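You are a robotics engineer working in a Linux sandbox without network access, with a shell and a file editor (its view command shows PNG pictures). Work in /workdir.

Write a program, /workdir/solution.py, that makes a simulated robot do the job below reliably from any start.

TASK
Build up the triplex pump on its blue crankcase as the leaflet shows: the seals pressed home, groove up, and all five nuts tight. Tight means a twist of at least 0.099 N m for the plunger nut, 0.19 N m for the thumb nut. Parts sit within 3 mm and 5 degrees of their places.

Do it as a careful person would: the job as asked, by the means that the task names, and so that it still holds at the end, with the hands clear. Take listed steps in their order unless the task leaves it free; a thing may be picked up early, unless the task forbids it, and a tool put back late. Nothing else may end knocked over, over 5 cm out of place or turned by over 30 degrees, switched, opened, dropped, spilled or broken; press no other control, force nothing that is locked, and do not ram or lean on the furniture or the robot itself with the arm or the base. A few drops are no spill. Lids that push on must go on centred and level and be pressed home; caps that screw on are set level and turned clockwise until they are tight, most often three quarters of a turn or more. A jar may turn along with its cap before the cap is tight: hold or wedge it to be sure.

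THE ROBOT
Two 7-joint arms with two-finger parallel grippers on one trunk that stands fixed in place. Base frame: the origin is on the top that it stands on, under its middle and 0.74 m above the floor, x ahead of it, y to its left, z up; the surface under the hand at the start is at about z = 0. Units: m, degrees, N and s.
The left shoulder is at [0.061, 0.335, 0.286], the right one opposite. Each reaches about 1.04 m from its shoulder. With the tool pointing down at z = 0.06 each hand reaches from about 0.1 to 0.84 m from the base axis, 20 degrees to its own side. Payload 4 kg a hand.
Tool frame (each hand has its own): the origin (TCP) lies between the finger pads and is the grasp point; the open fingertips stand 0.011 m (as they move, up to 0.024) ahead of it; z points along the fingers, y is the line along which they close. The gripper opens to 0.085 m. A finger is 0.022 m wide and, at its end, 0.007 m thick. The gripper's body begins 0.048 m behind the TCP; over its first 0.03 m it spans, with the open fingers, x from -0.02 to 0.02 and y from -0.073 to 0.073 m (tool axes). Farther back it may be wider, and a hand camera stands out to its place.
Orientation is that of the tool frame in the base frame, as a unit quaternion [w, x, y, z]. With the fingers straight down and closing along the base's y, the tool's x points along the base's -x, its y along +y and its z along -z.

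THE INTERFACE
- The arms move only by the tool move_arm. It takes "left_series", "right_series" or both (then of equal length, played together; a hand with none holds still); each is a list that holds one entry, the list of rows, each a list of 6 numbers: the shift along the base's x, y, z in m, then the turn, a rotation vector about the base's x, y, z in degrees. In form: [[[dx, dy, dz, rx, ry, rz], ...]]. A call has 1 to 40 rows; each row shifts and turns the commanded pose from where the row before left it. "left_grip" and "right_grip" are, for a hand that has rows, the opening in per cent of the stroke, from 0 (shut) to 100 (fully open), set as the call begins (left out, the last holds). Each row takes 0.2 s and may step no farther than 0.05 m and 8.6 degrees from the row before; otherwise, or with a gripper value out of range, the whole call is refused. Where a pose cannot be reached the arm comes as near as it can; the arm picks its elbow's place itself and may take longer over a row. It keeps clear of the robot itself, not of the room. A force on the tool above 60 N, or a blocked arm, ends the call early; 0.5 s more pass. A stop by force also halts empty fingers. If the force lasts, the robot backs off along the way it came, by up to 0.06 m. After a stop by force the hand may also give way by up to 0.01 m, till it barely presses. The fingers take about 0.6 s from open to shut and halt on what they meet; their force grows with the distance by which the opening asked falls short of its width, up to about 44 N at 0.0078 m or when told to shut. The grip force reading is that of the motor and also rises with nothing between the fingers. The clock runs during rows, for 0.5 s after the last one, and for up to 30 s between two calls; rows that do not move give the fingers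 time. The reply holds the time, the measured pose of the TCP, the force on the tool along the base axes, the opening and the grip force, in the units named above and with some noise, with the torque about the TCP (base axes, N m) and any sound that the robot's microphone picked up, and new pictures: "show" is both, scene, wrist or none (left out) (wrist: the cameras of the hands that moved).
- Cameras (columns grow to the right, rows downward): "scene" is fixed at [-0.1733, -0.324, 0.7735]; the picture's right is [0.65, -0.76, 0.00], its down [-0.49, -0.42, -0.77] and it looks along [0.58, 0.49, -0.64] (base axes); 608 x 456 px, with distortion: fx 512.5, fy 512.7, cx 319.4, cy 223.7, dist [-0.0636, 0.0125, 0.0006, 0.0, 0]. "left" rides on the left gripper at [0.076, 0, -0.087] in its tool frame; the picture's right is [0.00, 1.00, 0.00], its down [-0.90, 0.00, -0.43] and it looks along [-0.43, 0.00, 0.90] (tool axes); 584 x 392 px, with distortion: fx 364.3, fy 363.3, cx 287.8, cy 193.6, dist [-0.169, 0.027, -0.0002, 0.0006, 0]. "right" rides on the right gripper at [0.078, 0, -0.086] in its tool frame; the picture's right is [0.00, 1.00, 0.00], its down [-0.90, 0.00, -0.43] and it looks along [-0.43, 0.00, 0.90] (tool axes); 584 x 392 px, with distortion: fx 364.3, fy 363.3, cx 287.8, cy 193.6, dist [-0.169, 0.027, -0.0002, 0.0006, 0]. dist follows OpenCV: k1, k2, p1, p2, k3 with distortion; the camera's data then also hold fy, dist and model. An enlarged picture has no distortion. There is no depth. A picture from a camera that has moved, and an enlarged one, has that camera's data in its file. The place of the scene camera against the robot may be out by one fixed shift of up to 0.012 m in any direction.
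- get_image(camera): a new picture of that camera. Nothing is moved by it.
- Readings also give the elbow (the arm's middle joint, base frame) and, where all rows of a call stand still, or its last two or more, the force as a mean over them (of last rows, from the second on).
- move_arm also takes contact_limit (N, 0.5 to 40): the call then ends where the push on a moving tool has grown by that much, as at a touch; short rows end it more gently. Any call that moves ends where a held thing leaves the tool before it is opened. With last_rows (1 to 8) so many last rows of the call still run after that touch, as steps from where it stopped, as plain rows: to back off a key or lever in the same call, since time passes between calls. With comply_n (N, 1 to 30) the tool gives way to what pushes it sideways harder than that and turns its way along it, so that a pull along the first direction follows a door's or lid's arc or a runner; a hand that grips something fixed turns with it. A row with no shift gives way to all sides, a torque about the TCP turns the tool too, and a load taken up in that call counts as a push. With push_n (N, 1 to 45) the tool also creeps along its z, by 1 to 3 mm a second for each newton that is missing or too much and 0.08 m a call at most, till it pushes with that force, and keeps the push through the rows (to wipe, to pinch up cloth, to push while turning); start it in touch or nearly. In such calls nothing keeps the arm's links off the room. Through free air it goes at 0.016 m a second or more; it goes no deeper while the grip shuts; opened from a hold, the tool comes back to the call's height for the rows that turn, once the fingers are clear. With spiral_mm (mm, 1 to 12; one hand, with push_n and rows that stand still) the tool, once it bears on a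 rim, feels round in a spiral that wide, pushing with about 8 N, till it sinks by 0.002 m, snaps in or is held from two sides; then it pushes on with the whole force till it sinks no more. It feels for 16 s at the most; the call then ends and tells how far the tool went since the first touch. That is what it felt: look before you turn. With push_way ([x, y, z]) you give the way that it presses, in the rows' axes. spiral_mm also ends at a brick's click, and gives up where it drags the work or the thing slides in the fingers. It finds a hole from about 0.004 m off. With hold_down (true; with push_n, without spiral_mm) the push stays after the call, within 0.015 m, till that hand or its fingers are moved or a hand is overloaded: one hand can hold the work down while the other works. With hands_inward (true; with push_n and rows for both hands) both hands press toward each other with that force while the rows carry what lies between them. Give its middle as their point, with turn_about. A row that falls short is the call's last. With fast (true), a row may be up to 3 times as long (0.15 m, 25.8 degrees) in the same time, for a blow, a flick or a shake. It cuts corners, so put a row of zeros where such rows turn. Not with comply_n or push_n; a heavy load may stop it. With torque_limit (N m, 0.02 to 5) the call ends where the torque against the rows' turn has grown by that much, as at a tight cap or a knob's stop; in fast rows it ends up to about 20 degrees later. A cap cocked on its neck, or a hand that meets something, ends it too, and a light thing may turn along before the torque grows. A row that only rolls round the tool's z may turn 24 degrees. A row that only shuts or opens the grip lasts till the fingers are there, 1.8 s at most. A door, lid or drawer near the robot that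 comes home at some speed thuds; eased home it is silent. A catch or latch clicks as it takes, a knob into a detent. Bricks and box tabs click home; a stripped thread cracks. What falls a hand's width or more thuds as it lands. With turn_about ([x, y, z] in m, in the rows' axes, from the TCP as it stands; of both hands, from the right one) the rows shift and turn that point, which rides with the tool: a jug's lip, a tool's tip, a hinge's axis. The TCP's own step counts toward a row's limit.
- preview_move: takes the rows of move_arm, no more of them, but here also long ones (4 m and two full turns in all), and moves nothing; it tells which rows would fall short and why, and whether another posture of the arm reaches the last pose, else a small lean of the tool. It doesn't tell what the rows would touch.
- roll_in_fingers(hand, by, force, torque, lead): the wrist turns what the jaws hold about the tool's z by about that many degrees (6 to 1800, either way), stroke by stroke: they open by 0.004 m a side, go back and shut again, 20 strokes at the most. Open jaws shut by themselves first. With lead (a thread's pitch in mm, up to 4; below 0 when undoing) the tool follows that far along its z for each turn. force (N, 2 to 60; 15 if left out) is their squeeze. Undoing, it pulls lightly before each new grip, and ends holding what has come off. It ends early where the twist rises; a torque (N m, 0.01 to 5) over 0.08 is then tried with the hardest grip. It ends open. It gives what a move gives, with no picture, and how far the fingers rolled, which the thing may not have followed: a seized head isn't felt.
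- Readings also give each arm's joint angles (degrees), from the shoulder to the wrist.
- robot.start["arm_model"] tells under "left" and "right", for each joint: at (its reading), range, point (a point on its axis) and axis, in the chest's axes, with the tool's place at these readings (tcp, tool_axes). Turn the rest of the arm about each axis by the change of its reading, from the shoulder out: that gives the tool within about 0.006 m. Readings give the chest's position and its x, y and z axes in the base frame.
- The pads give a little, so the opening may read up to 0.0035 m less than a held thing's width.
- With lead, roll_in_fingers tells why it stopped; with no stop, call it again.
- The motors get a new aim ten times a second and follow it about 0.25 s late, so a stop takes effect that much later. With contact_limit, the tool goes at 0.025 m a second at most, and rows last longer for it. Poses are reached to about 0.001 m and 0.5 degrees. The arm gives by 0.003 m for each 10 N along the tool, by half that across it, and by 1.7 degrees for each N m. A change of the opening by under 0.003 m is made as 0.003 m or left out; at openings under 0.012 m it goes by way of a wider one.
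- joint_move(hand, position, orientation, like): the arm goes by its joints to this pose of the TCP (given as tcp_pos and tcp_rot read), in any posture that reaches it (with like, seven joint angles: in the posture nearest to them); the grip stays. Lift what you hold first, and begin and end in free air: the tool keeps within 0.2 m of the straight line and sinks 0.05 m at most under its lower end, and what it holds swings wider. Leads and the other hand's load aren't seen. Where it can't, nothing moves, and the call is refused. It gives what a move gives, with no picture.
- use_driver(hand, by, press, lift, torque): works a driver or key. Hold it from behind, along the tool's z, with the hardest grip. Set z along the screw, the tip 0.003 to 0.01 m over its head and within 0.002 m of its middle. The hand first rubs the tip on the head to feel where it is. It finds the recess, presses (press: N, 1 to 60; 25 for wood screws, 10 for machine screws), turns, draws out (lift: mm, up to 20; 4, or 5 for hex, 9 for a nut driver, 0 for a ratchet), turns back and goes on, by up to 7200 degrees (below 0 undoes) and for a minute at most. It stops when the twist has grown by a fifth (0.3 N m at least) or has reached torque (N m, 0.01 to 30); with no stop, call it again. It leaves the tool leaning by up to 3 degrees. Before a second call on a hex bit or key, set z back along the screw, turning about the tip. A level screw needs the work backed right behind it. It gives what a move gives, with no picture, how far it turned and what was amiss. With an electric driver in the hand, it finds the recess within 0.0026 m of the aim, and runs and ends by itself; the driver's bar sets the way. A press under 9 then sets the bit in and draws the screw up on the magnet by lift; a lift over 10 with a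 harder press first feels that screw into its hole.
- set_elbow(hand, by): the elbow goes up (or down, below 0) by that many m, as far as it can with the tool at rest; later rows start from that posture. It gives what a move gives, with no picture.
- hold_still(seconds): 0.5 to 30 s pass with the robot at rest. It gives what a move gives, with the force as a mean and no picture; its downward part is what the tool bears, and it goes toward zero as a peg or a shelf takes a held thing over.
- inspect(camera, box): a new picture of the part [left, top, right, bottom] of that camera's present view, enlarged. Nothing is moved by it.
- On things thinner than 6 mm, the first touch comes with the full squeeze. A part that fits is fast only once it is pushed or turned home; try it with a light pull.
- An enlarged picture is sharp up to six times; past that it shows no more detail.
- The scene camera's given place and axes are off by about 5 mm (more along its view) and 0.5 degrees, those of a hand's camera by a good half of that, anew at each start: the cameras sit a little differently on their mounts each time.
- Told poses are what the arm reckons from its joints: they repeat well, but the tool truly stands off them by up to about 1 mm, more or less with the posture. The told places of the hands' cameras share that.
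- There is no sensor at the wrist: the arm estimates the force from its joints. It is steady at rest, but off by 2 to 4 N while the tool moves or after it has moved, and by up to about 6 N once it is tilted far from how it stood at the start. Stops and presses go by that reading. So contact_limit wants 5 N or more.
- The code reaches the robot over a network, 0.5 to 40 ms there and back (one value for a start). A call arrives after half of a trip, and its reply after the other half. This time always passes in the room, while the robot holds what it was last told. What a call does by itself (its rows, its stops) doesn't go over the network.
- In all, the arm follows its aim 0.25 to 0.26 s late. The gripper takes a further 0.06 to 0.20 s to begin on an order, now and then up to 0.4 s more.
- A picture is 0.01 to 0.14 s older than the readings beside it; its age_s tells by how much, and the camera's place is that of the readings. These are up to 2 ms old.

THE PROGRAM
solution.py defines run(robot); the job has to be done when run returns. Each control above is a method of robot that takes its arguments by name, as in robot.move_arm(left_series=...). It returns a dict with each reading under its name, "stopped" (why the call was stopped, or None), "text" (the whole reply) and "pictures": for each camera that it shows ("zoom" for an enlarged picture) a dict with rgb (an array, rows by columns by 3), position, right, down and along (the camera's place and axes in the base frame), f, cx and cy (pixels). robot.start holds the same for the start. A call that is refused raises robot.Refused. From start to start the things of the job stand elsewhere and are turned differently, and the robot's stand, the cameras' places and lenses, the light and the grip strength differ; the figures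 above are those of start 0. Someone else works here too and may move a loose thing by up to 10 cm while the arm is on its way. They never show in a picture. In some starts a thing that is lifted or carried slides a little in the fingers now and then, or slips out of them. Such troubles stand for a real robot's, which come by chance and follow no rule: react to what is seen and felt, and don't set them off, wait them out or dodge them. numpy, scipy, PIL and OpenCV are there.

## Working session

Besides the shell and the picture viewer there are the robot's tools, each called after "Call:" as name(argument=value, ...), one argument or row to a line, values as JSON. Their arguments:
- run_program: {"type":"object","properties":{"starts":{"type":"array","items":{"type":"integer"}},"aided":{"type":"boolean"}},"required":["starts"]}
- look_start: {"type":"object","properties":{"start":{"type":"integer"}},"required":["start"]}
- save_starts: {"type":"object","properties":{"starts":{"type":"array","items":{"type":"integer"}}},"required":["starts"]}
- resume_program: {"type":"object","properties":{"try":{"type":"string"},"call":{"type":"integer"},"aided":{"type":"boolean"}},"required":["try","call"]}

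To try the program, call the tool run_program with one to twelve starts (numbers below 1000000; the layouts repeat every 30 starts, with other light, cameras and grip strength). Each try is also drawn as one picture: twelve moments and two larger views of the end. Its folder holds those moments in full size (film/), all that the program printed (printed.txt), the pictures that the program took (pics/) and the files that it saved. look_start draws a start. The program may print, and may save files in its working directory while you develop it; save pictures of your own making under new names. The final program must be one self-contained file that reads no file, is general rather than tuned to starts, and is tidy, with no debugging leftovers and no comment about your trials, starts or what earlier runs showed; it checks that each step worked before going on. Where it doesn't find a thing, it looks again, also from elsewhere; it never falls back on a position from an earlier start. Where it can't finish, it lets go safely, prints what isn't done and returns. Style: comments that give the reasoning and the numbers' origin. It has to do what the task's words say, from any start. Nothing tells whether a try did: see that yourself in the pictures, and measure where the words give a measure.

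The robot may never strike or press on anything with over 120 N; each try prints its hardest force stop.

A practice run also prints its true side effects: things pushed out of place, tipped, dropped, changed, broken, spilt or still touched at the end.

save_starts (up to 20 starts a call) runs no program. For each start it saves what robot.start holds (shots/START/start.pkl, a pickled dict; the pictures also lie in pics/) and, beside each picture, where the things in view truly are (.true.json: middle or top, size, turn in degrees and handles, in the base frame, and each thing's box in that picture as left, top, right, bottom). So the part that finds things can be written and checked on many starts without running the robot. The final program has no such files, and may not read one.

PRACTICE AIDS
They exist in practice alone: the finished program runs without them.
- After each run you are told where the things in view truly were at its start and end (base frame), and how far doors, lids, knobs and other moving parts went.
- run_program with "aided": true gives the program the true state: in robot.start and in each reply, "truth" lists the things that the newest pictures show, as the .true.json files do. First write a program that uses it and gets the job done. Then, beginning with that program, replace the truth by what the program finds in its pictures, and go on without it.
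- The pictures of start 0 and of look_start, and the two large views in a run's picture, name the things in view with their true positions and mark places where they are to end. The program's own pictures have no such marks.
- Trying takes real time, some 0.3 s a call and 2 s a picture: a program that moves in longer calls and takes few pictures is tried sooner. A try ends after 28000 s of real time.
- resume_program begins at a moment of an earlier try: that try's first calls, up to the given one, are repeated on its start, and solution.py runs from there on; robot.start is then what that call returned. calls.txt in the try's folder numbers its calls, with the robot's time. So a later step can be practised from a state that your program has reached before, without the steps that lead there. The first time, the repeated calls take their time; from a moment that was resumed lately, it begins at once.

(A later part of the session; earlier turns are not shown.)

```bash
cd /workdir && cat src/80_job.py src/40_parts.py
```

```text
# ---------------------------------------------------------------------------------------------
# The job

# Where each part's foot belongs, in the crankcase frame and in the leaflet's order.
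Seat = namedtuple("Seat", "kind x z")
SEATS = [Seat(kind, x, z) for kind, xs, z in (
    (PLUNGER, ROD_XS, DECK_Z), (PLUNGER_NUT, ROD_XS, DECK_Z + PLUNGER.height), (RING, ROD_XS, DECK_Z),
    (SEAL, ROD_XS, DECK_Z + RING.height), (MANIFOLD, [0.0], BOSS_Z), (THUMB_NUT, STUD_XS, BOSS_Z + EAR_TOP)) for x in xs]

# A nut meets its thread `travel` above its seat. `twist` is well above what the task asks for;
# `least` leaves a tenth to spare, for pads that slide round the nut before they get that far.
Thread = namedtuple("Thread", "travel twist least")
THREADS = {PLUNGER_NUT: Thread(0.007, 0.18, 0.11), THUMB_NUT: Thread(0.0078, 0.30, 0.21)}

CARRY_Z = STUD_TOP + 0.012        # height of a part's foot when it arrives over its seat
LEAD_IN = 12                      # N: enough for the chamfers to lead a part onto its rod
SEATED = 0.003                    # touch and pictures each tell a height to about 1 mm


class Job(Worker):
    def begin(self):
        self.park(self.spare)
        self.find_crankcase()
        # With the camera looking along the row the jaws close across it, where there is room.
        self.along, self.across = (self.easier_yaw(self.case.yaw + turn) for turn in (0, 90))
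        self.go(Pose(self.case.p + up(LOOK_Z), self.along), STROKE, self.bench.fixed)
        self.case = refit_crankcase(self.arm.look(), self.case)
        print('refit', self.case.p, self.case.yaw, self.along, self.across)
        self.survey()

    def easier_yaw(self, yaw):
        """Of a yaw and its opposite, the one with the wrist nearer the middle of its range."""
        return min((yaw, yaw + 180), key=lambda way: abs(posture(self.main.side, Pose(self.case.p + up(LOOK_Z), way))[6]))

    def part_at(self, seat, high=0.0):
        return Part(seat.kind, self.case.to_base([seat.x, 0, seat.z + high]), self.along)

    def pose_at(self, seat, high):
        """The pose that has the part in the hand so high above its seat."""
        lean = 0.0 if seat.kind in THREADS else self.hold.lean
        return self.hold.pose_for(self.part_at(seat, high).centre, self.along, lean)

    def height_held(self, seat):
        return self.hold.to_base(up(0), self.arm)[2] - seat.z

    def height_seen(self, seat):
        """How far above its seat a slanting look shows the part on its rod, or None if it is not
        there. The picture gives a line of sight to the part; it is where that meets the rod."""
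        part, play = self.part_at(seat), (STUD_TOP if seat.kind in (MANIFOLD, THUMB_NUT) else ROD_TOP + 0.003) - seat.z
        middle = part.centre + up(play / 2)
        view = self.view_of(middle, middle[2] + 0.09, self.across, 45)
        if view is None:
            raise Trouble("there is no way to the crankcase")
        close = self.arm.look_closely(view, middle, 0.1 if seat.kind is MANIFOLD else 0.045)
        fit = locate(close, [self.part_at(seat, high) for high in np.arange(0.0, play + 0.001, 0.002)],
                     grid(0.0005, 0.001, 0.001, 0.001), [other for other in self.bench.built if other.kind in (PLUNGER, PLUNGER_NUT)])
        sight, home = fit.part.centre - view.eye, part.centre - view.eye
        off = sight * (home[:2] @ sight[:2]) / (sight[:2] @ sight[:2]) - home
        print('seen', seat.kind.name, seat.x, off * 1000, f"{fit.votes:.0f} {fit.share:.2f}")
        return off[2] if fit.share > 0.35 and np.hypot(*off[:2]) < 0.0025 else None

    def fetch(self, seat):
        """Brings a part over its seat, upright and in the working arm's fingers."""
        for _ in range(8):
            self.pick(seat.kind)
            if self.arm is self.main and not self.hold.relays():
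                if not self.go(self.pose_at(seat, CARRY_Z - seat.z)):
                    raise Trouble("there is no way to the crankcase")
                self.measure_hold()
                if not self.hold.relays():
                    return
            self.set_aside()
        raise Trouble(f"the {seat.kind.name} cannot be got upright in the fingers")

    def lower(self, seat):
        """Lowers the part by touch. Where it bears on an edge, the hand feels round for the way in.
        With a nut it always does: on the rod's edge that sits hardly higher than on the thread."""
        arm, rest = self.arm, THREADS[seat.kind].travel if seat.kind in THREADS else 0.0
        below = self.pose_at(seat, -0.012)
        for spiral in (False, True, True):
            if spiral:
                arm.follow([arm.pose] * 2, push_n=LEAD_IN, spiral_mm=4)
                arm.resume()
                below = arm.pose.at_height(below.p[2])
            arm.sink(below, LEAD_IN, 0.0025)
            print('lowered', seat.kind.name, seat.x, 'high', round((self.height_held(seat) - rest) * 1000, 1))
            if (spiral or seat.kind not in THREADS) and self.holding() and self.height_held(seat) < rest + SEATED:
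                return
        raise Trouble(f"the {seat.kind.name} does not go down onto its seat")

    def press(self):
        """Presses a seal down till it is heard to snap home; push fits take 30 N at the most. Should
        it slide in the fingers instead, they close round the plunger and press on its lips."""
        arm = self.arm
        for force in (24, 36):
            if "snap" not in arm.heard:
                arm.sink(arm.pose.moved(up(-0.02)), force, 0.0015)
                print('pressed', force, arm.reply.get('heard'))
        self.let_go()
        if "snap" not in arm.heard:
            arm.rise(arm.p[2] + 0.018, step=0.01)
            arm.set_jaws(2 * PLUNGER.radius + 0.0015)
            arm.sink(arm.pose.moved(up(-0.03)), 36, 0.0015)
            print('pressed tips', arm.reply.get('heard'))
        if "snap" not in arm.heard:
            raise Trouble("the seal does not snap home")

    def screw(self, seat, high):
        """Runs a nut down from that height, two turns at a time with the hand set true again
        between them. It is tight once the twist has risen, and then again with next to no turn;
        or three times, where the pads creep round it."""
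        arm, thread, rises = self.arm, THREADS[seat.kind], 0
        for _ in range(14):
            arm.follow(straight(arm.pose, grip_pose(self.part_at(seat, max(high, 0.0)), arm.pose.yaw, 0)))
            twist = float(np.interp(high / PITCH, (-3, -1), (thread.least, thread.twist)))
            arm.take(self.robot.roll_in_fingers(hand=arm.side, by=720 if high > 0 and not rises else 240,
                                                force=30, torque=twist, lead=1000 * PITCH))
            arm.resume()
            why, rolled = arm.reply["stopped"] or "", arm.reply["fingers rolled"]
            if "nothing" in why:
                break
            high -= rolled / 360 * PITCH
            slipping = re.search(r"about ([\d.]+) N m", why)
            if "torque asked" in why or (slipping and float(slipping[1]) >= thread.least):
                rises += 1
                if rises >= (2 if rolled < 45 else 3):
                    print('screwed', high / PITCH)
                    return
        raise Trouble(f"the {seat.kind.name} does not get tight")

    def put_on(self, seat, high):
        """Fits a part: a loose one, or the one that already sits so high on its rod."""
        if high is None:
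            self.main.heard.clear()
            self.fetch(seat)
        else:
            part = self.part_at(seat, high)
            pose = grip_pose(part, self.along, 0)
            if not self.go(pose.at_height(max(LOOK_Z, pose.p[2] + 0.04)), open_width(seat.kind)):
                raise Trouble("there is no way to the crankcase")
            self.grip(part, pose)
        self.lower(seat)
        if seat.kind is SEAL:
            self.press()
        else:
            self.let_go()
        if seat.kind in THREADS:
            self.screw(seat, THREADS[seat.kind].travel if high is None else min(high, THREADS[seat.kind].travel))
        self.arm.rise(LOOK_Z, open_width(seat.kind), 0.025)

    def recover(self, seat, count):
        """Frees the hand, and finds out where the part has got to. Returns its height if it is on its rod."""
        arm, place = self.arm, self.arm.p * [1, 1, 0]
        if self.holding():
            arm.rise(CARRY_Z + 0.05 if gap(self.part_at(seat), place) < 0.02 else 0.08, step=0.015)
            self.set_aside()
        else:
            self.hold = None
            arm.set_jaws(open_width(seat.kind))
            arm.rise(min(arm.p[2] + 0.09, LOOK_Z + 0.02), step=0.025)
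        high = None
        if arm is self.main and np.linalg.norm(place - self.case.p) < 0.15:
            high = self.height_seen(seat)
        if high is None and not self.search(seat.kind, count, [place]) and not self.bench.of_kind(seat.kind):
            places = sorted(self.case.to_base([(x, y, 0) for x, y in SURVEY]), key=lambda spot: np.linalg.norm(spot - place))
            self.search(seat.kind, 1, places, self.along + 100 * len(self.bench.mistakes))
        return high

    def fit(self, seat, count):
        """Puts a part on its seat and sees that it is there; `count` of its kind are still loose."""
        high, trouble = None, None
        for _ in range(12):
            try:
                if trouble:
                    trouble, high = None, self.recover(seat, count)
                self.put_on(seat, high)
                high = self.height_seen(seat)
                if high is None or high > SEATED:
                    raise Trouble(f"the {seat.kind.name} is not seen on its seat")
                self.bench.build_on(self.part_at(seat))
                return
            except Trouble as error:
                print('TROUBLE', error)
                trouble = error
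        raise trouble

    def finish(self):
        """Leaves the hand empty and clear. With no free spot for a part, it is lowered till it rests."""
        with suppress(Trouble):
            if self.holding():
                self.set_aside()
        with suppress(Trouble):
            if self.holding():
                self.arm.sink(self.arm.pose.at_height(0.0), 6, 0.003)
                self.let_go()
        self.arm.rise(OVER_ALL)


def run(robot):
    job, to_do = Job(robot), list(SEATS)
    try:
        job.begin()
        while to_do:
            job.bench.kinds = {seat.kind for seat in to_do}
            job.fit(to_do[0], sum(seat.kind is to_do[0].kind for seat in to_do))
            del to_do[0]
        print("The pump is built.")
    except (Trouble, robot.Refused) as trouble:
        print(f"Stopped: {trouble}. Not fitted: {', '.join(seat.kind.name for seat in to_do)}.")
    job.finish()


# ---------------------------------------------------------------------------------------------
# Finding the parts

# `face` is the radius of the top face and `bore` that of the opening in it. The fingertips go
# down to `tips` above the part's foot: low enough for a firm hold, and high enough to stay off
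# what lies under the part once it is home. `section` lists the corners of half a cut along the
# axis, as radius and height in mm.
Kind = namedtuple("Kind", "name colour radius height face bore tips section")
PLUNGER = Kind("plunger", "pale", 0.009, 0.040, 0.009, 0.0053, 0.018, (
    (4.3, 1), (5.35, 0), (8.55, 0), (9.05, 0.6), (9.05, 39.4), (8.55, 40), (5.35, 40), (4.3, 39)))
PLUNGER_NUT = Kind("plunger nut", "pale", 0.008, 0.013, 0.0062, 0.0, 0.004, (
    (0, 10), (4.4, 10), (4.3, 1.1), (5.15, 0), (7.65, 0), (8, 0.45), (8.35, 1.95), (8.35, 10), (8.05, 11.55), (6.55, 13), (0, 13)))
RING = Kind("brass ring", "brass", 0.015, 0.010, 0.0145, 0.0105, 0.002, (
    (9.55, 1.3), (10.75, 0), (14.5, 0), (15, 0.7), (15, 9.3), (14.5, 10), (10.75, 10), (9.55, 8.7)))
SEAL = Kind("seal", "orange", 0.014, 0.009, 0.014, 0.0090, 0.002, (
    (9.3, 1.2), (10.4, 0), (13.5, 0), (14.1, 0.5), (14, 8), (13.3, 9), (11.75, 6), (10.15, 9), (9.25, 9)))
THUMB_NUT = Kind("thumb nut", "brass", 0.013, 0.014, 0.0123, 0.0045, 0.007, (
    (4.3, 0.7), (5.15, 0), (8.5, 0), (8.8, 4), (12.6, 4), (13.3, 4.9), (13.3, 13), (12.6, 14), (4.6, 14), (4.3, 13.6)))
MANIFOLD = Kind("manifold", "brass", 0.021, 0.056, 0.019, 0.011, 0.025, ())
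ROUND_KINDS = (PLUNGER, PLUNGER_NUT, RING, SEAL, THUMB_NUT)
REVERSIBLE = (PLUNGER, RING)      # their two ends are alike
EAR_RADIUS, EAR_BORE, EAR_TOP = 0.010, 0.0055, 0.0507     # the manifold's tubes for the studs
HEAD_RADIUS, HEAD_TOP = 0.018, 0.050                      # its three cylinder heads

SURE_PART, FAINTEST_PART = 0.75, 0.35     # parts in plain view score above the one, bits of other things below the other
UPRIGHT, LYING, HEADLONG = 0, 90, 180


class Part:
    """A part at rest, with `place` under its middle. `tip` is how far its top has tipped over
    toward `yaw`, and `score` how surely it was seen."""

    def __init__(self, kind, place, yaw=0.0, tip=UPRIGHT, score=1.0):
        self.kind, self.place, self.yaw, self.tip, self.score = kind, np.array(place, float), yaw, tip, score
        self.centre = self.place + up(kind.radius if tip == LYING else kind.height / 2)
        self.axes = about("z", yaw) @ about("y", tip)

    def moved(self, shift, turn=0.0):
        return Part(self.kind, self.place + shift, self.yaw + turn, self.tip, self.score)

    def to_base(self, points):
        """From the part's own frame, whose origin is the middle of its foot."""
        return (points - up(self.kind.height / 2)) @ self.axes.T + self.centre

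    def from_base(self, points):
        return (points - self.centre) @ self.axes + up(self.kind.height / 2)


def ramp(values, low, high):
    return np.clip((values - low) / (high - low), 0, 1)


class Materials:
    """How far each pixel of a view is bench, pale (steel, ceramic), brass or orange. Ratios of
    colours do not change in shadow, and taking them against the bench's own removes the cast."""

    def __init__(self, view):
        rgb = cv2.GaussianBlur(view.rgb.astype(np.float32), (0, 0), 0.8)
        red, self.light, blue = np.log(rgb + 3).transpose(2, 0, 1)
        to_red, to_blue = self.light - red, self.light - blue
        green = (to_red > 0) & (to_blue > 0) & (to_red + to_blue > 0.22) & (np.abs(to_red - to_blue) < 0.25)
        green &= ~view.hidden & (rgb[..., 1] > 40)
        for ratio in (to_red, to_blue):
            ratio -= np.median(ratio[green]) if green.any() else 0.17
        # Polished brass that mirrors the lamp loses its colour and shows only as very bright.
        glare = ramp(rgb[..., 1] / np.percentile(rgb[..., 1], 99.9), 0.8, 0.9)
        foreign = ramp(np.hypot(to_red, to_blue), 0.06, 0.14) * ~view.hidden
        yellow = ramp(to_blue, 0.12, 0.3)
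        self.foreign, self.bench = foreign, (1 - foreign) * ~view.hidden
        self.orange = foreign * ramp(-to_red, 0.42, 0.58)
        self.brass = (foreign - self.orange) * np.maximum(yellow, glare)
        self.pale = (foreign - self.orange) * (1 - yellow)


def rim(view, foot, radius, height, count):
    """Points round the silhouette of an upright cylinder: they lie on its foot on the side
    toward the camera, and on its top on the other."""
    toward = bearing(view.eye - foot)
    near, far = circle(0, 0, radius, count // 2, toward, 180), circle(0, height, radius, count // 2, toward + 180, 180)
    sides = flanks(view.eye - foot, 0, radius, 0, height, 1 + int(height / 0.012))
    return np.vstack([near, far, sides]) + foot


def match_round(view, materials, kind, foot):
    """Score (0 to 1) and best place near `foot` for a part standing there. Its top must have its
    colour, an even light and, if it has one, a hole; all round it there must be bench."""
    shifts = grid(0.0016, 0.008, 0.008)

    def at(image, points):
        return sample(image, view.project(points + shifts[:, None]))

    inner, outer = (kind.bore + 0.0012, kind.face - 0.0012) if kind.bore else (0.002, kind.face - 0.001)
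    top = foot + np.vstack([circle(0, kind.height, radius, 12)[:, 0] for radius in (inner, outer)])
    hole = foot + circle(0, kind.height, 0.6 * kind.bore, 8)[:, 0]
    around = rim(view, foot, kind.radius + 0.004, kind.height, 20)[:, 0]
    light = at(materials.light, top)
    free = at(materials.bench, around).mean(axis=1)
    score = (at(getattr(materials, kind.colour), top).mean(axis=1) * free) ** 2 * np.exp(-light.std(axis=1))
    if kind is SEAL:
        score *= 1 - 0.6 * at(materials.orange, hole).mean(axis=1)
    elif kind.bore:
        score *= ramp(light.mean(axis=1) - at(materials.light, hole).max(axis=1), -0.15, 0.3)
    else:                                         # any pale corner has a plain top: it must stand quite free
        score *= ramp(free, 0.7, 0.95) * ramp(light.mean(axis=1) - at(materials.light, around).mean(axis=1), -0.5, -0.15)
    return Part(kind, foot + shifts[score.argmax()], score=float(score.max()))


def match_manifold(view, materials, foot):
    """As match_round, for a manifold whose middle plug is near `foot`: three brass plugs in a
    row, at each end a grey ear with a dark hole, and bench beyond those."""
    shifts, best = grid(0.002, 0.006, 0.006), Part(MANIFOLD, foot, score=0.0)
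    plugs = np.array([circle(x, MANIFOLD.height, 0.007, 8)[:, 0] for x in ROD_XS])
    ears, holes, beyond = (np.array([circle(x, EAR_TOP, radius, 8, bearing([x, 0]), span)[:, 0] for x in STUD_XS])
                           for radius, span in ((0.0073, 360), (0.002, 360), (0.017, 240)))
    for yaw in range(0, 180, 2):
        def mean(image, points):
            return sample(image, view.project(Frame(foot, yaw).to_base(points) + shifts[:, None, None])).mean(axis=2)

        score = mean(materials.brass, plugs).min(axis=1)
        if score.max() > max(best.score, 0.3):
            score *= mean(materials.pale, ears).min(axis=1) * ramp(mean(materials.bench, beyond).mean(axis=1), 0.05, 0.4)
            score *= np.tanh((mean(materials.light, ears) - mean(materials.light, holes)).min(axis=1) / 0.6)
            if score.max() > best.score:
                best = Part(MANIFOLD, foot + shifts[score.argmax()], yaw, score=float(score.max()))
    return best


def spots(image, size):
    """Pixels at the middles of blobs about `size` pixels across."""
    blobs = cv2.GaussianBlur(image, (0, 0), size / 3) - cv2.GaussianBlur(image, (0, 0), size)
    rows, columns = np.nonzero((blobs >= cv2.dilate(blobs, np.ones((7, 7)))) & (blobs > 0.08))
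    return np.column_stack([columns, rows])


def find_parts(view, materials, kinds):
    """The parts of these kinds that a view shows standing on the bench; of rival readings, the best."""
    scale = view.scale(view.on_plane(view.centre, 0.01)[0])

    def feet(kind, size):
        pixels = spots(getattr(materials, kind.colour), size * scale)
        tops = view.on_plane(pixels, kind.height) if len(pixels) else np.zeros((0, 3))
        return tops[np.linalg.norm(tops - view.eye, axis=1) < 0.65] * [1, 1, 0]

    found = [match_round(view, materials, kind, foot) for kind in kinds if kind is not MANIFOLD
             for foot in feet(kind, 2.2 * kind.radius)]
    plugs = feet(MANIFOLD, 0.024) if MANIFOLD in kinds else []
    found += [match_manifold(view, materials, plug) for plug in plugs
              if np.sum(np.abs(np.linalg.norm(plugs - plug, axis=1) - 0.04) < 0.01) >= 2]
    parts = []
    for part in sorted(found, key=lambda part: -part.score):
        top = view.project(part.place + up(part.kind.height))
        if part.score > FAINTEST_PART and all(
                np.linalg.norm(view.project(other.place + up(other.kind.height)) - top) > 0.016 * scale for other in parts):
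            parts.append(part)
    return parts


def find_strays(view, materials, kind):
    """Blobs of a kind's colour and size with bench round them, whatever their shape."""
    size, colour = np.hypot(2 * kind.radius, kind.height), getattr(materials, kind.colour) * ~view.hidden
    strays = []
    for pixel in spots(colour, 0.9 * size * view.scale(view.on_plane(view.centre, 0.01)[0])):
        centre = view.on_plane(pixel, min(kind.radius, kind.height))[0]
        inner, outer = (pixel + circle(0, 0, radius * view.scale(centre), 24)[:, 0, :2]
                        for radius in (0.4 * min(kind.radius, kind.height), size / 2 + 0.004))
        bench, foreign = sample(materials.bench, outer).mean(), sample(materials.foreign, outer).mean()
        score = min(1.0, 1.5 * sample(colour, inner).mean()) * bench / (bench + 2 * foreign + 0.1)
        if np.linalg.norm(centre - view.eye) < 0.6:
            strays.append(Part(kind, centre * [1, 1, 0], score=float(score)))
    return strays
```

```bash
cd /workdir && cat src/45_shape.py src/50_space.py; cat dev/sum.py dev/harness.py
```

```text
# ---------------------------------------------------------------------------------------------
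# A close look at a part

@lru_cache(maxsize=None)
def solid(kind):
    """A kind's half section as a picture of ten pixels to the mm. It is a little thinner than the
    part, so that its surface does not hide its own edges."""
    corners = np.round(10 * np.array(kind.section)).astype(np.int32) + [0, 10]
    return cv2.erode(cv2.fillPoly(np.zeros((430, 170), np.float32), [corners], 1), np.ones((5, 5)))


def seen_past(kind, points, eye):
    """Which of the points a round part leaves in sight of `eye`, all in the part's own frame."""
    rays = points[:, None] + unit(eye - points)[:, None] * np.arange(0.0004, 0.07, 0.0004)[:, None]
    cut = np.stack([np.hypot(rays[..., 0], rays[..., 1]), rays[..., 2] + 0.001], axis=-1)
    return sample(solid(kind), 1e4 * cut).max(axis=1) < 0.5


def part_outline(kind, eye):
    """The edges of a part that can be seen from `eye`, both in its own frame, about 1.5 mm apart."""
    if kind is MANIFOLD:
        return np.vstack([circle(x, HEAD_TOP, HEAD_RADIUS, 40) for x in ROD_XS]
                         + [circle(x, EAR_TOP, radius, 30) for x in STUD_XS for radius in (EAR_RADIUS, EAR_BORE)])
    corners = np.array(kind.section) / 1000
    widest = corners[:, 0].max()
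    wall = corners[corners[:, 0] > widest - 0.0002, 1]
    edges = np.vstack([circle(0, z, radius, int(4000 * radius)) for radius, z in corners if radius > 0]
                      + [flanks(eye, 0, widest, wall.min(), wall.max(), int(np.ptp(wall) / 0.0015))])
    return edges[seen_past(kind, edges[:, 0], eye)]


def blemishes(view, part):
    """How many points of a round part's flat faces lie on edges, where there should be none."""
    corners = np.array(part.kind.section).reshape(-1, 2) / 1000
    rings = [circle(0, z, radius, int(4000 * radius) + 1)[:, 0] for (r, z), (next_r, next_z) in zip(corners, corners[1:])
             if z == next_z for radius in np.arange(min(r, next_r) + 0.0007, max(r, next_r) - 0.0006, 0.0005)]
    if not rings:
        return 0.0
    points, eye = np.vstack(rings), part.from_base(view.eye)
    pixels = view.project(part.to_base(points[seen_past(part.kind, points, eye)]))
    slopes = np.stack([sample(view.soft, pixels + step) - sample(view.soft, pixels - step) for step in np.eye(2) / 2])
    facing = ramp(abs(unit(eye)[2]), 0.3, 1.0)    # seen edge on, a face is all rim
    return float(facing * ramp(np.linalg.norm(slopes, axis=(0, 2)), FAINTEST_EDGE, 2 * FAINTEST_EDGE).sum())


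# `votes` counts the points of the outline that lie on an edge, less those that do not, and
# `share` is that over their number: from -1 to 1.
Fit = namedtuple("Fit", "votes share part")


def support(view, outline):
    """Votes and share of an outline. An edge has to run the outline's way, and points count
    for less where foreshortening crowds them."""
    pixels, normals, steps, contrast = edge_profiles(view, outline, 3)
    along = normals[:, ::-1] * [1, -1]
    crossing = np.linalg.norm(sample(view.soft, pixels + along) - sample(view.soft, pixels - along), axis=-1)
    on, beside = contrast[:, np.abs(steps) <= 1].max(axis=1), contrast.min(axis=1)
    votes = 2 * ramp(on - np.maximum(beside, crossing - FAINTEST_EDGE), 0.5 * FAINTEST_EDGE, 1.5 * FAINTEST_EDGE) - 1
    weights = np.linalg.norm(np.cross(unit(outline[:, 1] - outline[:, 0]), unit(view.eye - outline[:, 0])), axis=1)
    return float(votes @ weights), float(votes @ weights / weights.sum())


def locate(view, guesses, shifts, screens=()):
    """The best fit to an enlarged picture from some guesses at a part, which may be off by any
    of the shifts and partly behind the parts `screens`."""
    def outline_of(part):
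        outline = part_outline(part.kind, part.from_base(view.eye))
        for screen in screens:
            points = screen.from_base(part.to_base(outline[:, 0]))
            outline = outline[seen_past(screen.kind, points, screen.from_base(view.eye))]
        return outline

    def laid(part, shifts, reach):
        shift, score = best_shift(view, part.to_base(outline_of(part))[::2], shifts, reach=reach)
        return score, part.moved(shift)

    def fitted(part, reaches):
        outline = outline_of(part)
        x, _ = fit_edges(lambda x: [(view, part.moved(x[:3], x[3]).to_base(outline))],
                         np.zeros(4), [0.002, 0.002, 0.0003, 5.0], reaches)
        return part.moved(x[:3], x[3])

    fits = []
    for _, part in sorted((laid(guess, shifts, 2.0) for guess in guesses), key=lambda pair: -pair[0])[:3]:
        part = fitted(laid(fitted(part, (5, 3)), shifts / 6, 1.0)[1], (3, 2, 1.5))
        votes, share = support(view, part.to_base(outline_of(part)))
        fits.append(Fit(votes, share, part))
    return max(fits, key=lambda fit: fit.votes)


def identify(view, guess):
    """The part that an enlarged picture shows near a guess, whichever way up it is; or None. The
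    way up that accounts for the most edges wins: a seal's groove, a thumb nut's collar and a
    plunger nut's hole each add some."""
    kind, place = guess.kind, guess.place * [1, 1, 0]
    ways = [[Part(kind, place, guess.yaw)]]
    if kind is not MANIFOLD:
        ways.append([Part(kind, place, guess.yaw + turn, LYING) for turn in range(0, 180, 9)])
    if kind is not MANIFOLD and kind not in REVERSIBLE:
        ways.append([Part(kind, place, 0.0, HEADLONG)])
        ways.append([Part(kind, place, guess.yaw + turn, LYING) for turn in range(180, 360, 9)])
    fits = [locate(view, guesses, grid(0.00075, 0.012, 0.012)) for guesses in ways]
    print('identify', kind.name, *[f"{p.tip}/{wrap(p.yaw):.0f}:{v - blemishes(view, p):.0f}/{v / s if s else 999:.0f}~{blemishes(view, p):.0f}" for v, s, p in fits])
    best = max(fits, key=lambda fit: fit.votes - blemishes(view, fit.part))
    return best.part.moved(up(-best.part.place[2])) if best.share > 0.2 else None


# ---------------------------------------------------------------------------------------------
# Room for the hand

def fingertip(opening):
    """How far the fingertips stand ahead of the TCP: each finger swings on a link of 0.057 m."""
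    return 0.0243 - 0.057 + np.sqrt(0.057 ** 2 - (opening / 2 - 0.0055) ** 2)


def hand_boxes(opening):
    """The hand's outline as boxes in the tool frame, with y folded to one side. Each row holds
    the least and greatest x and y and the foremost z; all boxes reach back to the wrist."""
    half, tip = opening / 2, fingertip(opening)
    return np.array([[-0.011, 0.011, half, half + 0.007, tip],            # fingertip
                     [-0.011, 0.011, half, half + 0.013, tip - 0.007],    # finger
                     [-0.018, 0.018, -1.0, half + 0.040, tip - 0.044],    # links
                     [-0.021, 0.021, -1.0, 0.074, -0.047],                # palm
                     [-0.039, 0.039, -1.0, 0.074, -0.077],                # body
                     [-0.055, 0.100, -1.0, 0.020, -0.082],                # camera and plug
                     [-0.050, 0.080, -1.0, 0.050, -0.135]])               # wrist module


def clearance(pose, boxes, points):
    """Least distance between the hand and any of the points; zero where they touch."""
    x, y, z = ((points - pose.p) @ pose.R).T
    near = (np.abs(x) < 0.2) & (np.abs(y) < 0.2) & (z > -WRIST_TO_TCP - 0.05)
    x, y, z = x[near, None], np.abs(y[near, None]), z[near, None]
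    gaps = [np.maximum(boxes[:, 0] - x, x - boxes[:, 1]), np.maximum(boxes[:, 2] - y, y - boxes[:, 3]),
            z - boxes[:, 4]]
    return float(np.sqrt(sum(np.maximum(gap, 0) ** 2 for gap in gaps).min(initial=0.01)))


def slab(xs, ys, zs, step=0.01):
    """Points that fill a box; each of xs, ys and zs is a pair of bounds."""
    ticks = [np.linspace(low, high, int(np.ceil((high - low) / step)) + 1) for low, high in (xs, ys, zs)]
    return np.stack(np.meshgrid(*ticks), axis=-1).reshape(-1, 3)


def hide_hand(view, position, axes, opening):
    """Marks the fingers and their links in a picture from the hand's own camera."""
    half, tip = opening / 2 - 0.002, fingertip(opening) + 0.002
    for side in (-1, 1):
        for width, inner, outer, front in ((0.012, 0.0, 0.015, tip), (0.019, -0.004, 0.045, tip - 0.042)):
            corners = slab((-width, width), (half + inner, half + outer), (-0.045, front))
            view.hide(position + (corners * [1, side, 1]) @ axes.T)


def robot_points():
    """The robot's fixed parts: the column under each arm, and the trunk's foot, bracket and pole."""
    rings = [circle(0, z, 0.050 if z < 0.18 else 0.075, 24)[:, 0] + shoulder * [1, 1, 0]
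             for shoulder in SHOULDERS.values() for z in np.arange(0.0, 0.37, 0.02)]
    rings += [circle(-0.16 * z, z, 0.025, 10)[:, 0] for z in np.arange(0.12, 0.8, 0.02)]
    return np.vstack([*rings, circle(0, 0.05, 0.052, 30)[:, 0], slab((-0.11, 0.07), (-0.03, 0.03), (0.115, 0.115))])


def crankcase_points(case):
    """The crankcase's plate with its bolts, its body and shaft, and its rods and studs."""
    posts = [circle(x, z, ROD_RADIUS, 6)[:, 0] for xs, top in ((ROD_XS, ROD_TOP), (STUD_XS, STUD_TOP))
             for x in xs for z in np.arange(top, DECK_Z, -0.012)]
    return case.to_base(np.vstack([slab((-0.12, 0.12), (-0.062, 0.062), (0.012, 0.012), 0.006),
                                   slab((-0.093, 0.093), (-0.044, 0.044), (0.03, DECK_Z), 0.009),
                                   slab((-0.06, 0.06), (-0.055, 0.055), (0.032, 0.032), 0.009),
                                   slab((-0.125, 0.125), (-0.012, 0.012), (0.04, 0.04), 0.006), *posts]))


def part_points(part):
    """Points on the outside of a part."""
    kind = part.kind
    if kind is MANIFOLD:
        points = [slab((-0.06, 0.06), (-0.021, 0.021), (kind.height,) * 2, 0.006),
                  slab((-0.087, 0.087), (-0.009, 0.009), (0.02, EAR_TOP), 0.008),
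                  slab((-0.05, 0.05), (-0.026, 0.026), (0.04, 0.04), 0.01)]      # the ports on its sides
    else:
        points = [circle(0, z, kind.radius, 16)[:, 0] for z in np.linspace(0, kind.height, 2 + int(kind.height / 0.015))]
    return part.to_base(np.vstack(points))


def gap(part, places):
    """How far places on the bench lie outside a part's outline."""
    x, y, _ = np.moveaxis(Frame(part.place, part.yaw).from_base(places), -1, 0)
    if part.kind is MANIFOLD:
        return np.minimum(np.hypot(np.maximum(np.abs(x) - 0.042, 0), y) - 0.024,
                          np.hypot(np.maximum(np.abs(x) - STUD_XS[1], 0), y) - EAR_RADIUS)
    if part.tip == LYING:
        return np.maximum(np.abs(x) - part.kind.height / 2, np.abs(y) - part.kind.radius)
    return np.hypot(x, y) - part.kind.radius


class Bench:
    """What is known of the bench: where the loose parts are, and what else is in the hand's way."""

    CELL = 0.01
    FENCE = 0.36                  # the wall stands close behind the leaflet: the hand stays this side of it

    def __init__(self, case):
        self.case, self.parts, self.built, self.mistakes = case, [], [], []
        self.kinds = (*ROUND_KINDS, MANIFOLD)     # those that are still wanted
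        xs, ys = np.arange(-0.7, 0.7, self.CELL), np.arange(0.45, -self.FENCE, -self.CELL)
        self.cells = case.to_base(np.stack(np.broadcast_arrays(xs[:, None], ys[None, :], 0.0), axis=-1))
        fence = case.to_base(slab((-0.9, 0.9), (-self.FENCE,) * 2, (0.0, 0.7), 0.03))
        self.fixed = np.vstack([robot_points(), crankcase_points(case), fence])
        # A cell is known once it has been seen bare, or under a thing whose shape is known.
        self.known = (np.abs(xs[:, None]) < 0.135) & (np.abs(ys[None, :]) < 0.072)
        for foot in (*SHOULDERS.values(), up(0)):
            self.known |= np.linalg.norm((self.cells - foot)[..., :2], axis=-1) < 0.065
        self.others = self.other_things()

    def observe(self, view):
        """Takes in a picture: forgets parts that are gone, adds or corrects those that it shows.
        Returns its materials."""
        for box in (((-0.125, 0.125), (-0.064, 0.064), (0.0, 0.01)), ((-0.125, 0.125), (-0.012, 0.012), (0.0, 0.04)),
                    ((-0.092, 0.092), (-0.045, 0.045), (0.0, DECK_Z)), ((-0.09, 0.09), (-0.012, 0.012), (0.0, 0.125))):
            view.hide(self.case.to_base(slab(*box, step=0.05)))
        for part in self.built:
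            view.hide(part_points(part))
        materials = Materials(view)
        self.parts = [part for part in self.parts if not self.shown_gone(part, view, materials)]
        for part in find_parts(view, materials, self.kinds):
            if self.credit(part) > FAINTEST_PART:
                self.add(part)
        bare = cv2.erode(cv2.blur(materials.bench, (3, 3)), np.ones((3, 3)))
        near = np.linalg.norm(self.cells - view.eye, axis=-1) < 0.7
        seen = ((sample(bare, view.project(self.cells)) > 0.7) & near).astype(np.uint8)
        self.known |= cv2.morphologyEx(seen, cv2.MORPH_OPEN, np.ones((2, 2))) > 0
        self.others = self.other_things()
        return materials

    def credit(self, part):
        """A sighting's score, less something for each time that a close look did not bear it out."""
        return part.score - 0.25 * sum(wrong.kind is part.kind and gap(wrong, part.place) < 0.005 for wrong in self.mistakes)

    def of_kind(self, kind):
        return [part for part in self.parts if part.kind is kind]

    def remove(self, part):
        self.parts = [other for other in self.parts if other is not part]

    def strays(self, view, materials, kind):
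        """Blobs of a kind's colour and size that no sure part accounts for, the likeliest first:
        a part that has fallen over looks like that. Other people's things do too, but the bench
        under those has never been seen bare."""
        def on_bare_ground(stray):
            under = gap(stray, self.cells) < self.CELL / 2
            return self.known[under].sum() > 0.7 * under.sum()

        for part in self.parts:
            if part.score > SURE_PART:
                view.hide(part_points(part))
        found = [stray for stray in find_strays(view, materials, kind) if self.credit(stray) > FAINTEST_PART and on_bare_ground(stray)]
        return sorted(found, key=lambda stray: -self.credit(stray))

    @staticmethod
    def shown_gone(part, view, materials):
        radius = (part.kind.bore + part.kind.face) / 2
        pixels = view.project(part.to_base(circle(0, 0.7 * part.kind.height, radius, 12)[:, 0]))
        return sample(materials.bench, pixels).mean() > 0.75

    def add(self, part):
        """Two parts cannot share a place. The manifold always wins, since its ears look like
        plungers. Else the better sighting does, and of two that agree in kind, the newer; but
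        only a close look tells which way up a part is."""
        def outranks(new, old):
            if (new.kind is MANIFOLD) != (old.kind is MANIFOLD):
                return new.kind is MANIFOLD
            return new.score >= old.score - (0.3 if new.kind is old.kind and old.tip == UPRIGHT else 0.0)

        rivals = [old for old in self.parts if min(gap(old, part.place), gap(part, old.place)) < 0.007
                  or old.kind is part.kind is MANIFOLD]
        if all(outranks(part, old) for old in rivals):
            part.score = max([part.score] + [old.score for old in rivals if old.kind is part.kind])
            self.parts = [old for old in self.parts if old not in rivals] + [part]
            self.known |= gap(part, self.cells) < 0.016

    def other_things(self):
        """Points on top of whatever covers the cells that are not known. Small things lie flat,
        under 0.04 m. A wide one is taken for a leaflet, whose board rises away from the robot
        twice as fast as it recedes, up to 0.27 m."""
        unknown = (~self.known).astype(np.uint8)
        wide = cv2.dilate(cv2.morphologyEx(unknown, cv2.MORPH_OPEN, np.ones((13, 13))), np.ones((3, 3))) & unknown
        depth = np.zeros(wide.shape)
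        for row in range(wide.shape[1]):
            depth[:, row] = wide[:, row] * (depth[:, row - 1] + self.CELL)
        heights = np.where(wide, np.minimum(2 * depth, 0.27), 0.04 * unknown)
        return (self.cells + heights[..., None] * up(1))[heights > 0]

    def build_on(self, part):
        self.built.append(part)
        self.fixed = np.vstack([self.fixed, part_points(part)])

    def obstacles(self, but=None):
        return np.vstack([self.fixed, self.others] + [part_points(part) for part in self.parts if part is not but])
from data import *
for r in runs(*sys.argv[1:]):
    txt=open(r.d+'/debug.txt').read();L=txt.split('\n')
    print('==',r.d[5:],r.side,*[l for l in L if l.startswith(('The pump','Stopped','real','Traceback'))])
    st={}
    for n,a,o in r.log:
        for t in o.get('truth',[]):
            if t['name'] in NAMES:
                for k,s in enumerate(SEATS):
                    if s.kind.name==NAMES[t['name']] and np.hypot(*(r.case.from_base(t['centre'])[:2]-[s.x,0]))<.004 and t['foot_top_z'][0]<s.z+.012: st[k]=(round((t['foot_top_z'][0]-s.z)*1000),t['tilt'] if s.kind not in REVERSIBLE else t['tilt']%180)
    if st: print('  off seat:',{k:st.get(k) for k in range(15) if st.get(k)!=(0,0)})
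    print('  seen',*[f"{float(m[1].split()[2]):.1f}"+('' if float(m[2])>.5 else f'({m[2]})') for m in re.finditer(r'^seen .*\[(.*)\] \S+ (\S+)',txt,re.M)])
    print('  low',*re.findall(r'^lowered.* (\S+)$',txt,re.M),'| press',*[m.replace(' ','') for m in re.findall(r'^pressed (.*)',txt,re.M)])
    out=[]
    for i,(n,a,o) in enumerate(r.log):
        if n=='roll_in_fingers':
            why=o['stopped'] or '';m=re.search(r'about ([\d.]+)',why)
            out.append(('|' if r.log[i-2][0]!=n else '')+('.' if not why and a['by']==720 else f" {o['fingers rolled']:.0f}"+('' if not why else f"r{a[chr(116)+chr(111)+chr(114)+chr(113)+chr(117)+chr(101)]:.2f}" if 'asked' in why else 's'+m[1] if m else '?')))
    print('  roll',''.join(out))
    print('  picks',txt.count('\npick'),'relays',txt.count('\nset down'),'unwinds',sum(n=='joint_move' for n,a,o in r.log),'elbows',sum(n=='set_elbow' for n,a,o in r.log),'strays',txt.count('\nstray'),'slid',*[m[0][5:12]+m[1] for m in re.finditer(r'hold .*slid (\[.*\] \S+) share (\S+)',txt) if max(abs(float(v)) for v in m[1].replace('[','').replace(']','').split())>3 or float(m[2])<.35])
    for k,l in enumerate(L):
        if re.search('TROUBLE|SHORT|REFUSED',l): print('  ',k+1,l[:150])
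    extra={re.sub(r'\d+','N',m) for m in re.findall(r'(leant on[^\n]{0,40}|hardest press[^\n]{0,40}|heard: (?!snap)\w+)',txt)}
    if extra: print('  ',extra)


# ---- development harness (not part of the final program)
import pickle as _pickle, time as _time, traceback as _tb
np.set_printoptions(precision=4, suppress=True, linewidth=200)
_run = run
_say = print; _out = open('debug.txt', 'w')
def print(*a, **k):
    _say(*a, file=_out, flush=True)
class _Spy:
    def __init__(s, robot):
        s._r = robot; s.start = robot.start; s.Refused = robot.Refused; s.log = []; s.t = 0
        s.log.append(('start', {}, s._slim(robot.start)))
    def _slim(s, o):
        o = dict(o); o['pictures'] = {c: {k: v for k, v in p.items() if k != 'rgb'} for c, p in o.get('pictures', {}).items()}
        return o
    def __getattr__(s, name):
        def call(**k):
            t0 = _time.time()
            try: o = getattr(s._r, name)(**k)
            except s.Refused as e:
                print('   REFUSED', name, e); raise
            s.log.append((name, k, s._slim(o)))
            h = k.get('hand') or ('left' if 'left_series' in k else 'right')
            if h + '_tcp_pos' in o and name not in ('get_image', 'inspect'):
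                ex = [x for x in o['text'].split('\n') if not x.startswith(('left', 'right', 'chest', 't:', 'stopped', 'truth'))]
                n = len(k[h + '_series'][0]) if name == 'move_arm' else ''
                print(f"   #{len(s.log)-1} {name[:5]} {h[0]}{n} t{o['t']} p{np.array(o[h+'_tcp_pos'])} F{np.array(o[h+'_contact_force'])} Tz{o[h+'_ft_torque'][2]} w{o[h+'_width']} q{np.round(o[h+'_joint angles']).astype(int)}", (o['stopped'] or '')[:110], *ex)
            return o
        return call
def run(robot):
    spy = _Spy(robot); t0 = _time.time(); globals()['SPY'] = spy
    try: _run(spy)
    except Exception: print(_tb.format_exc()); _say(_tb.format_exc()[-300:])
    finally:
        _pickle.dump(spy.log, open('log.pkl', 'wb')); print('real', round(_time.time() - t0), 'from', _time.strftime('%H:%M:%S', _time.gmtime(t0)))
```

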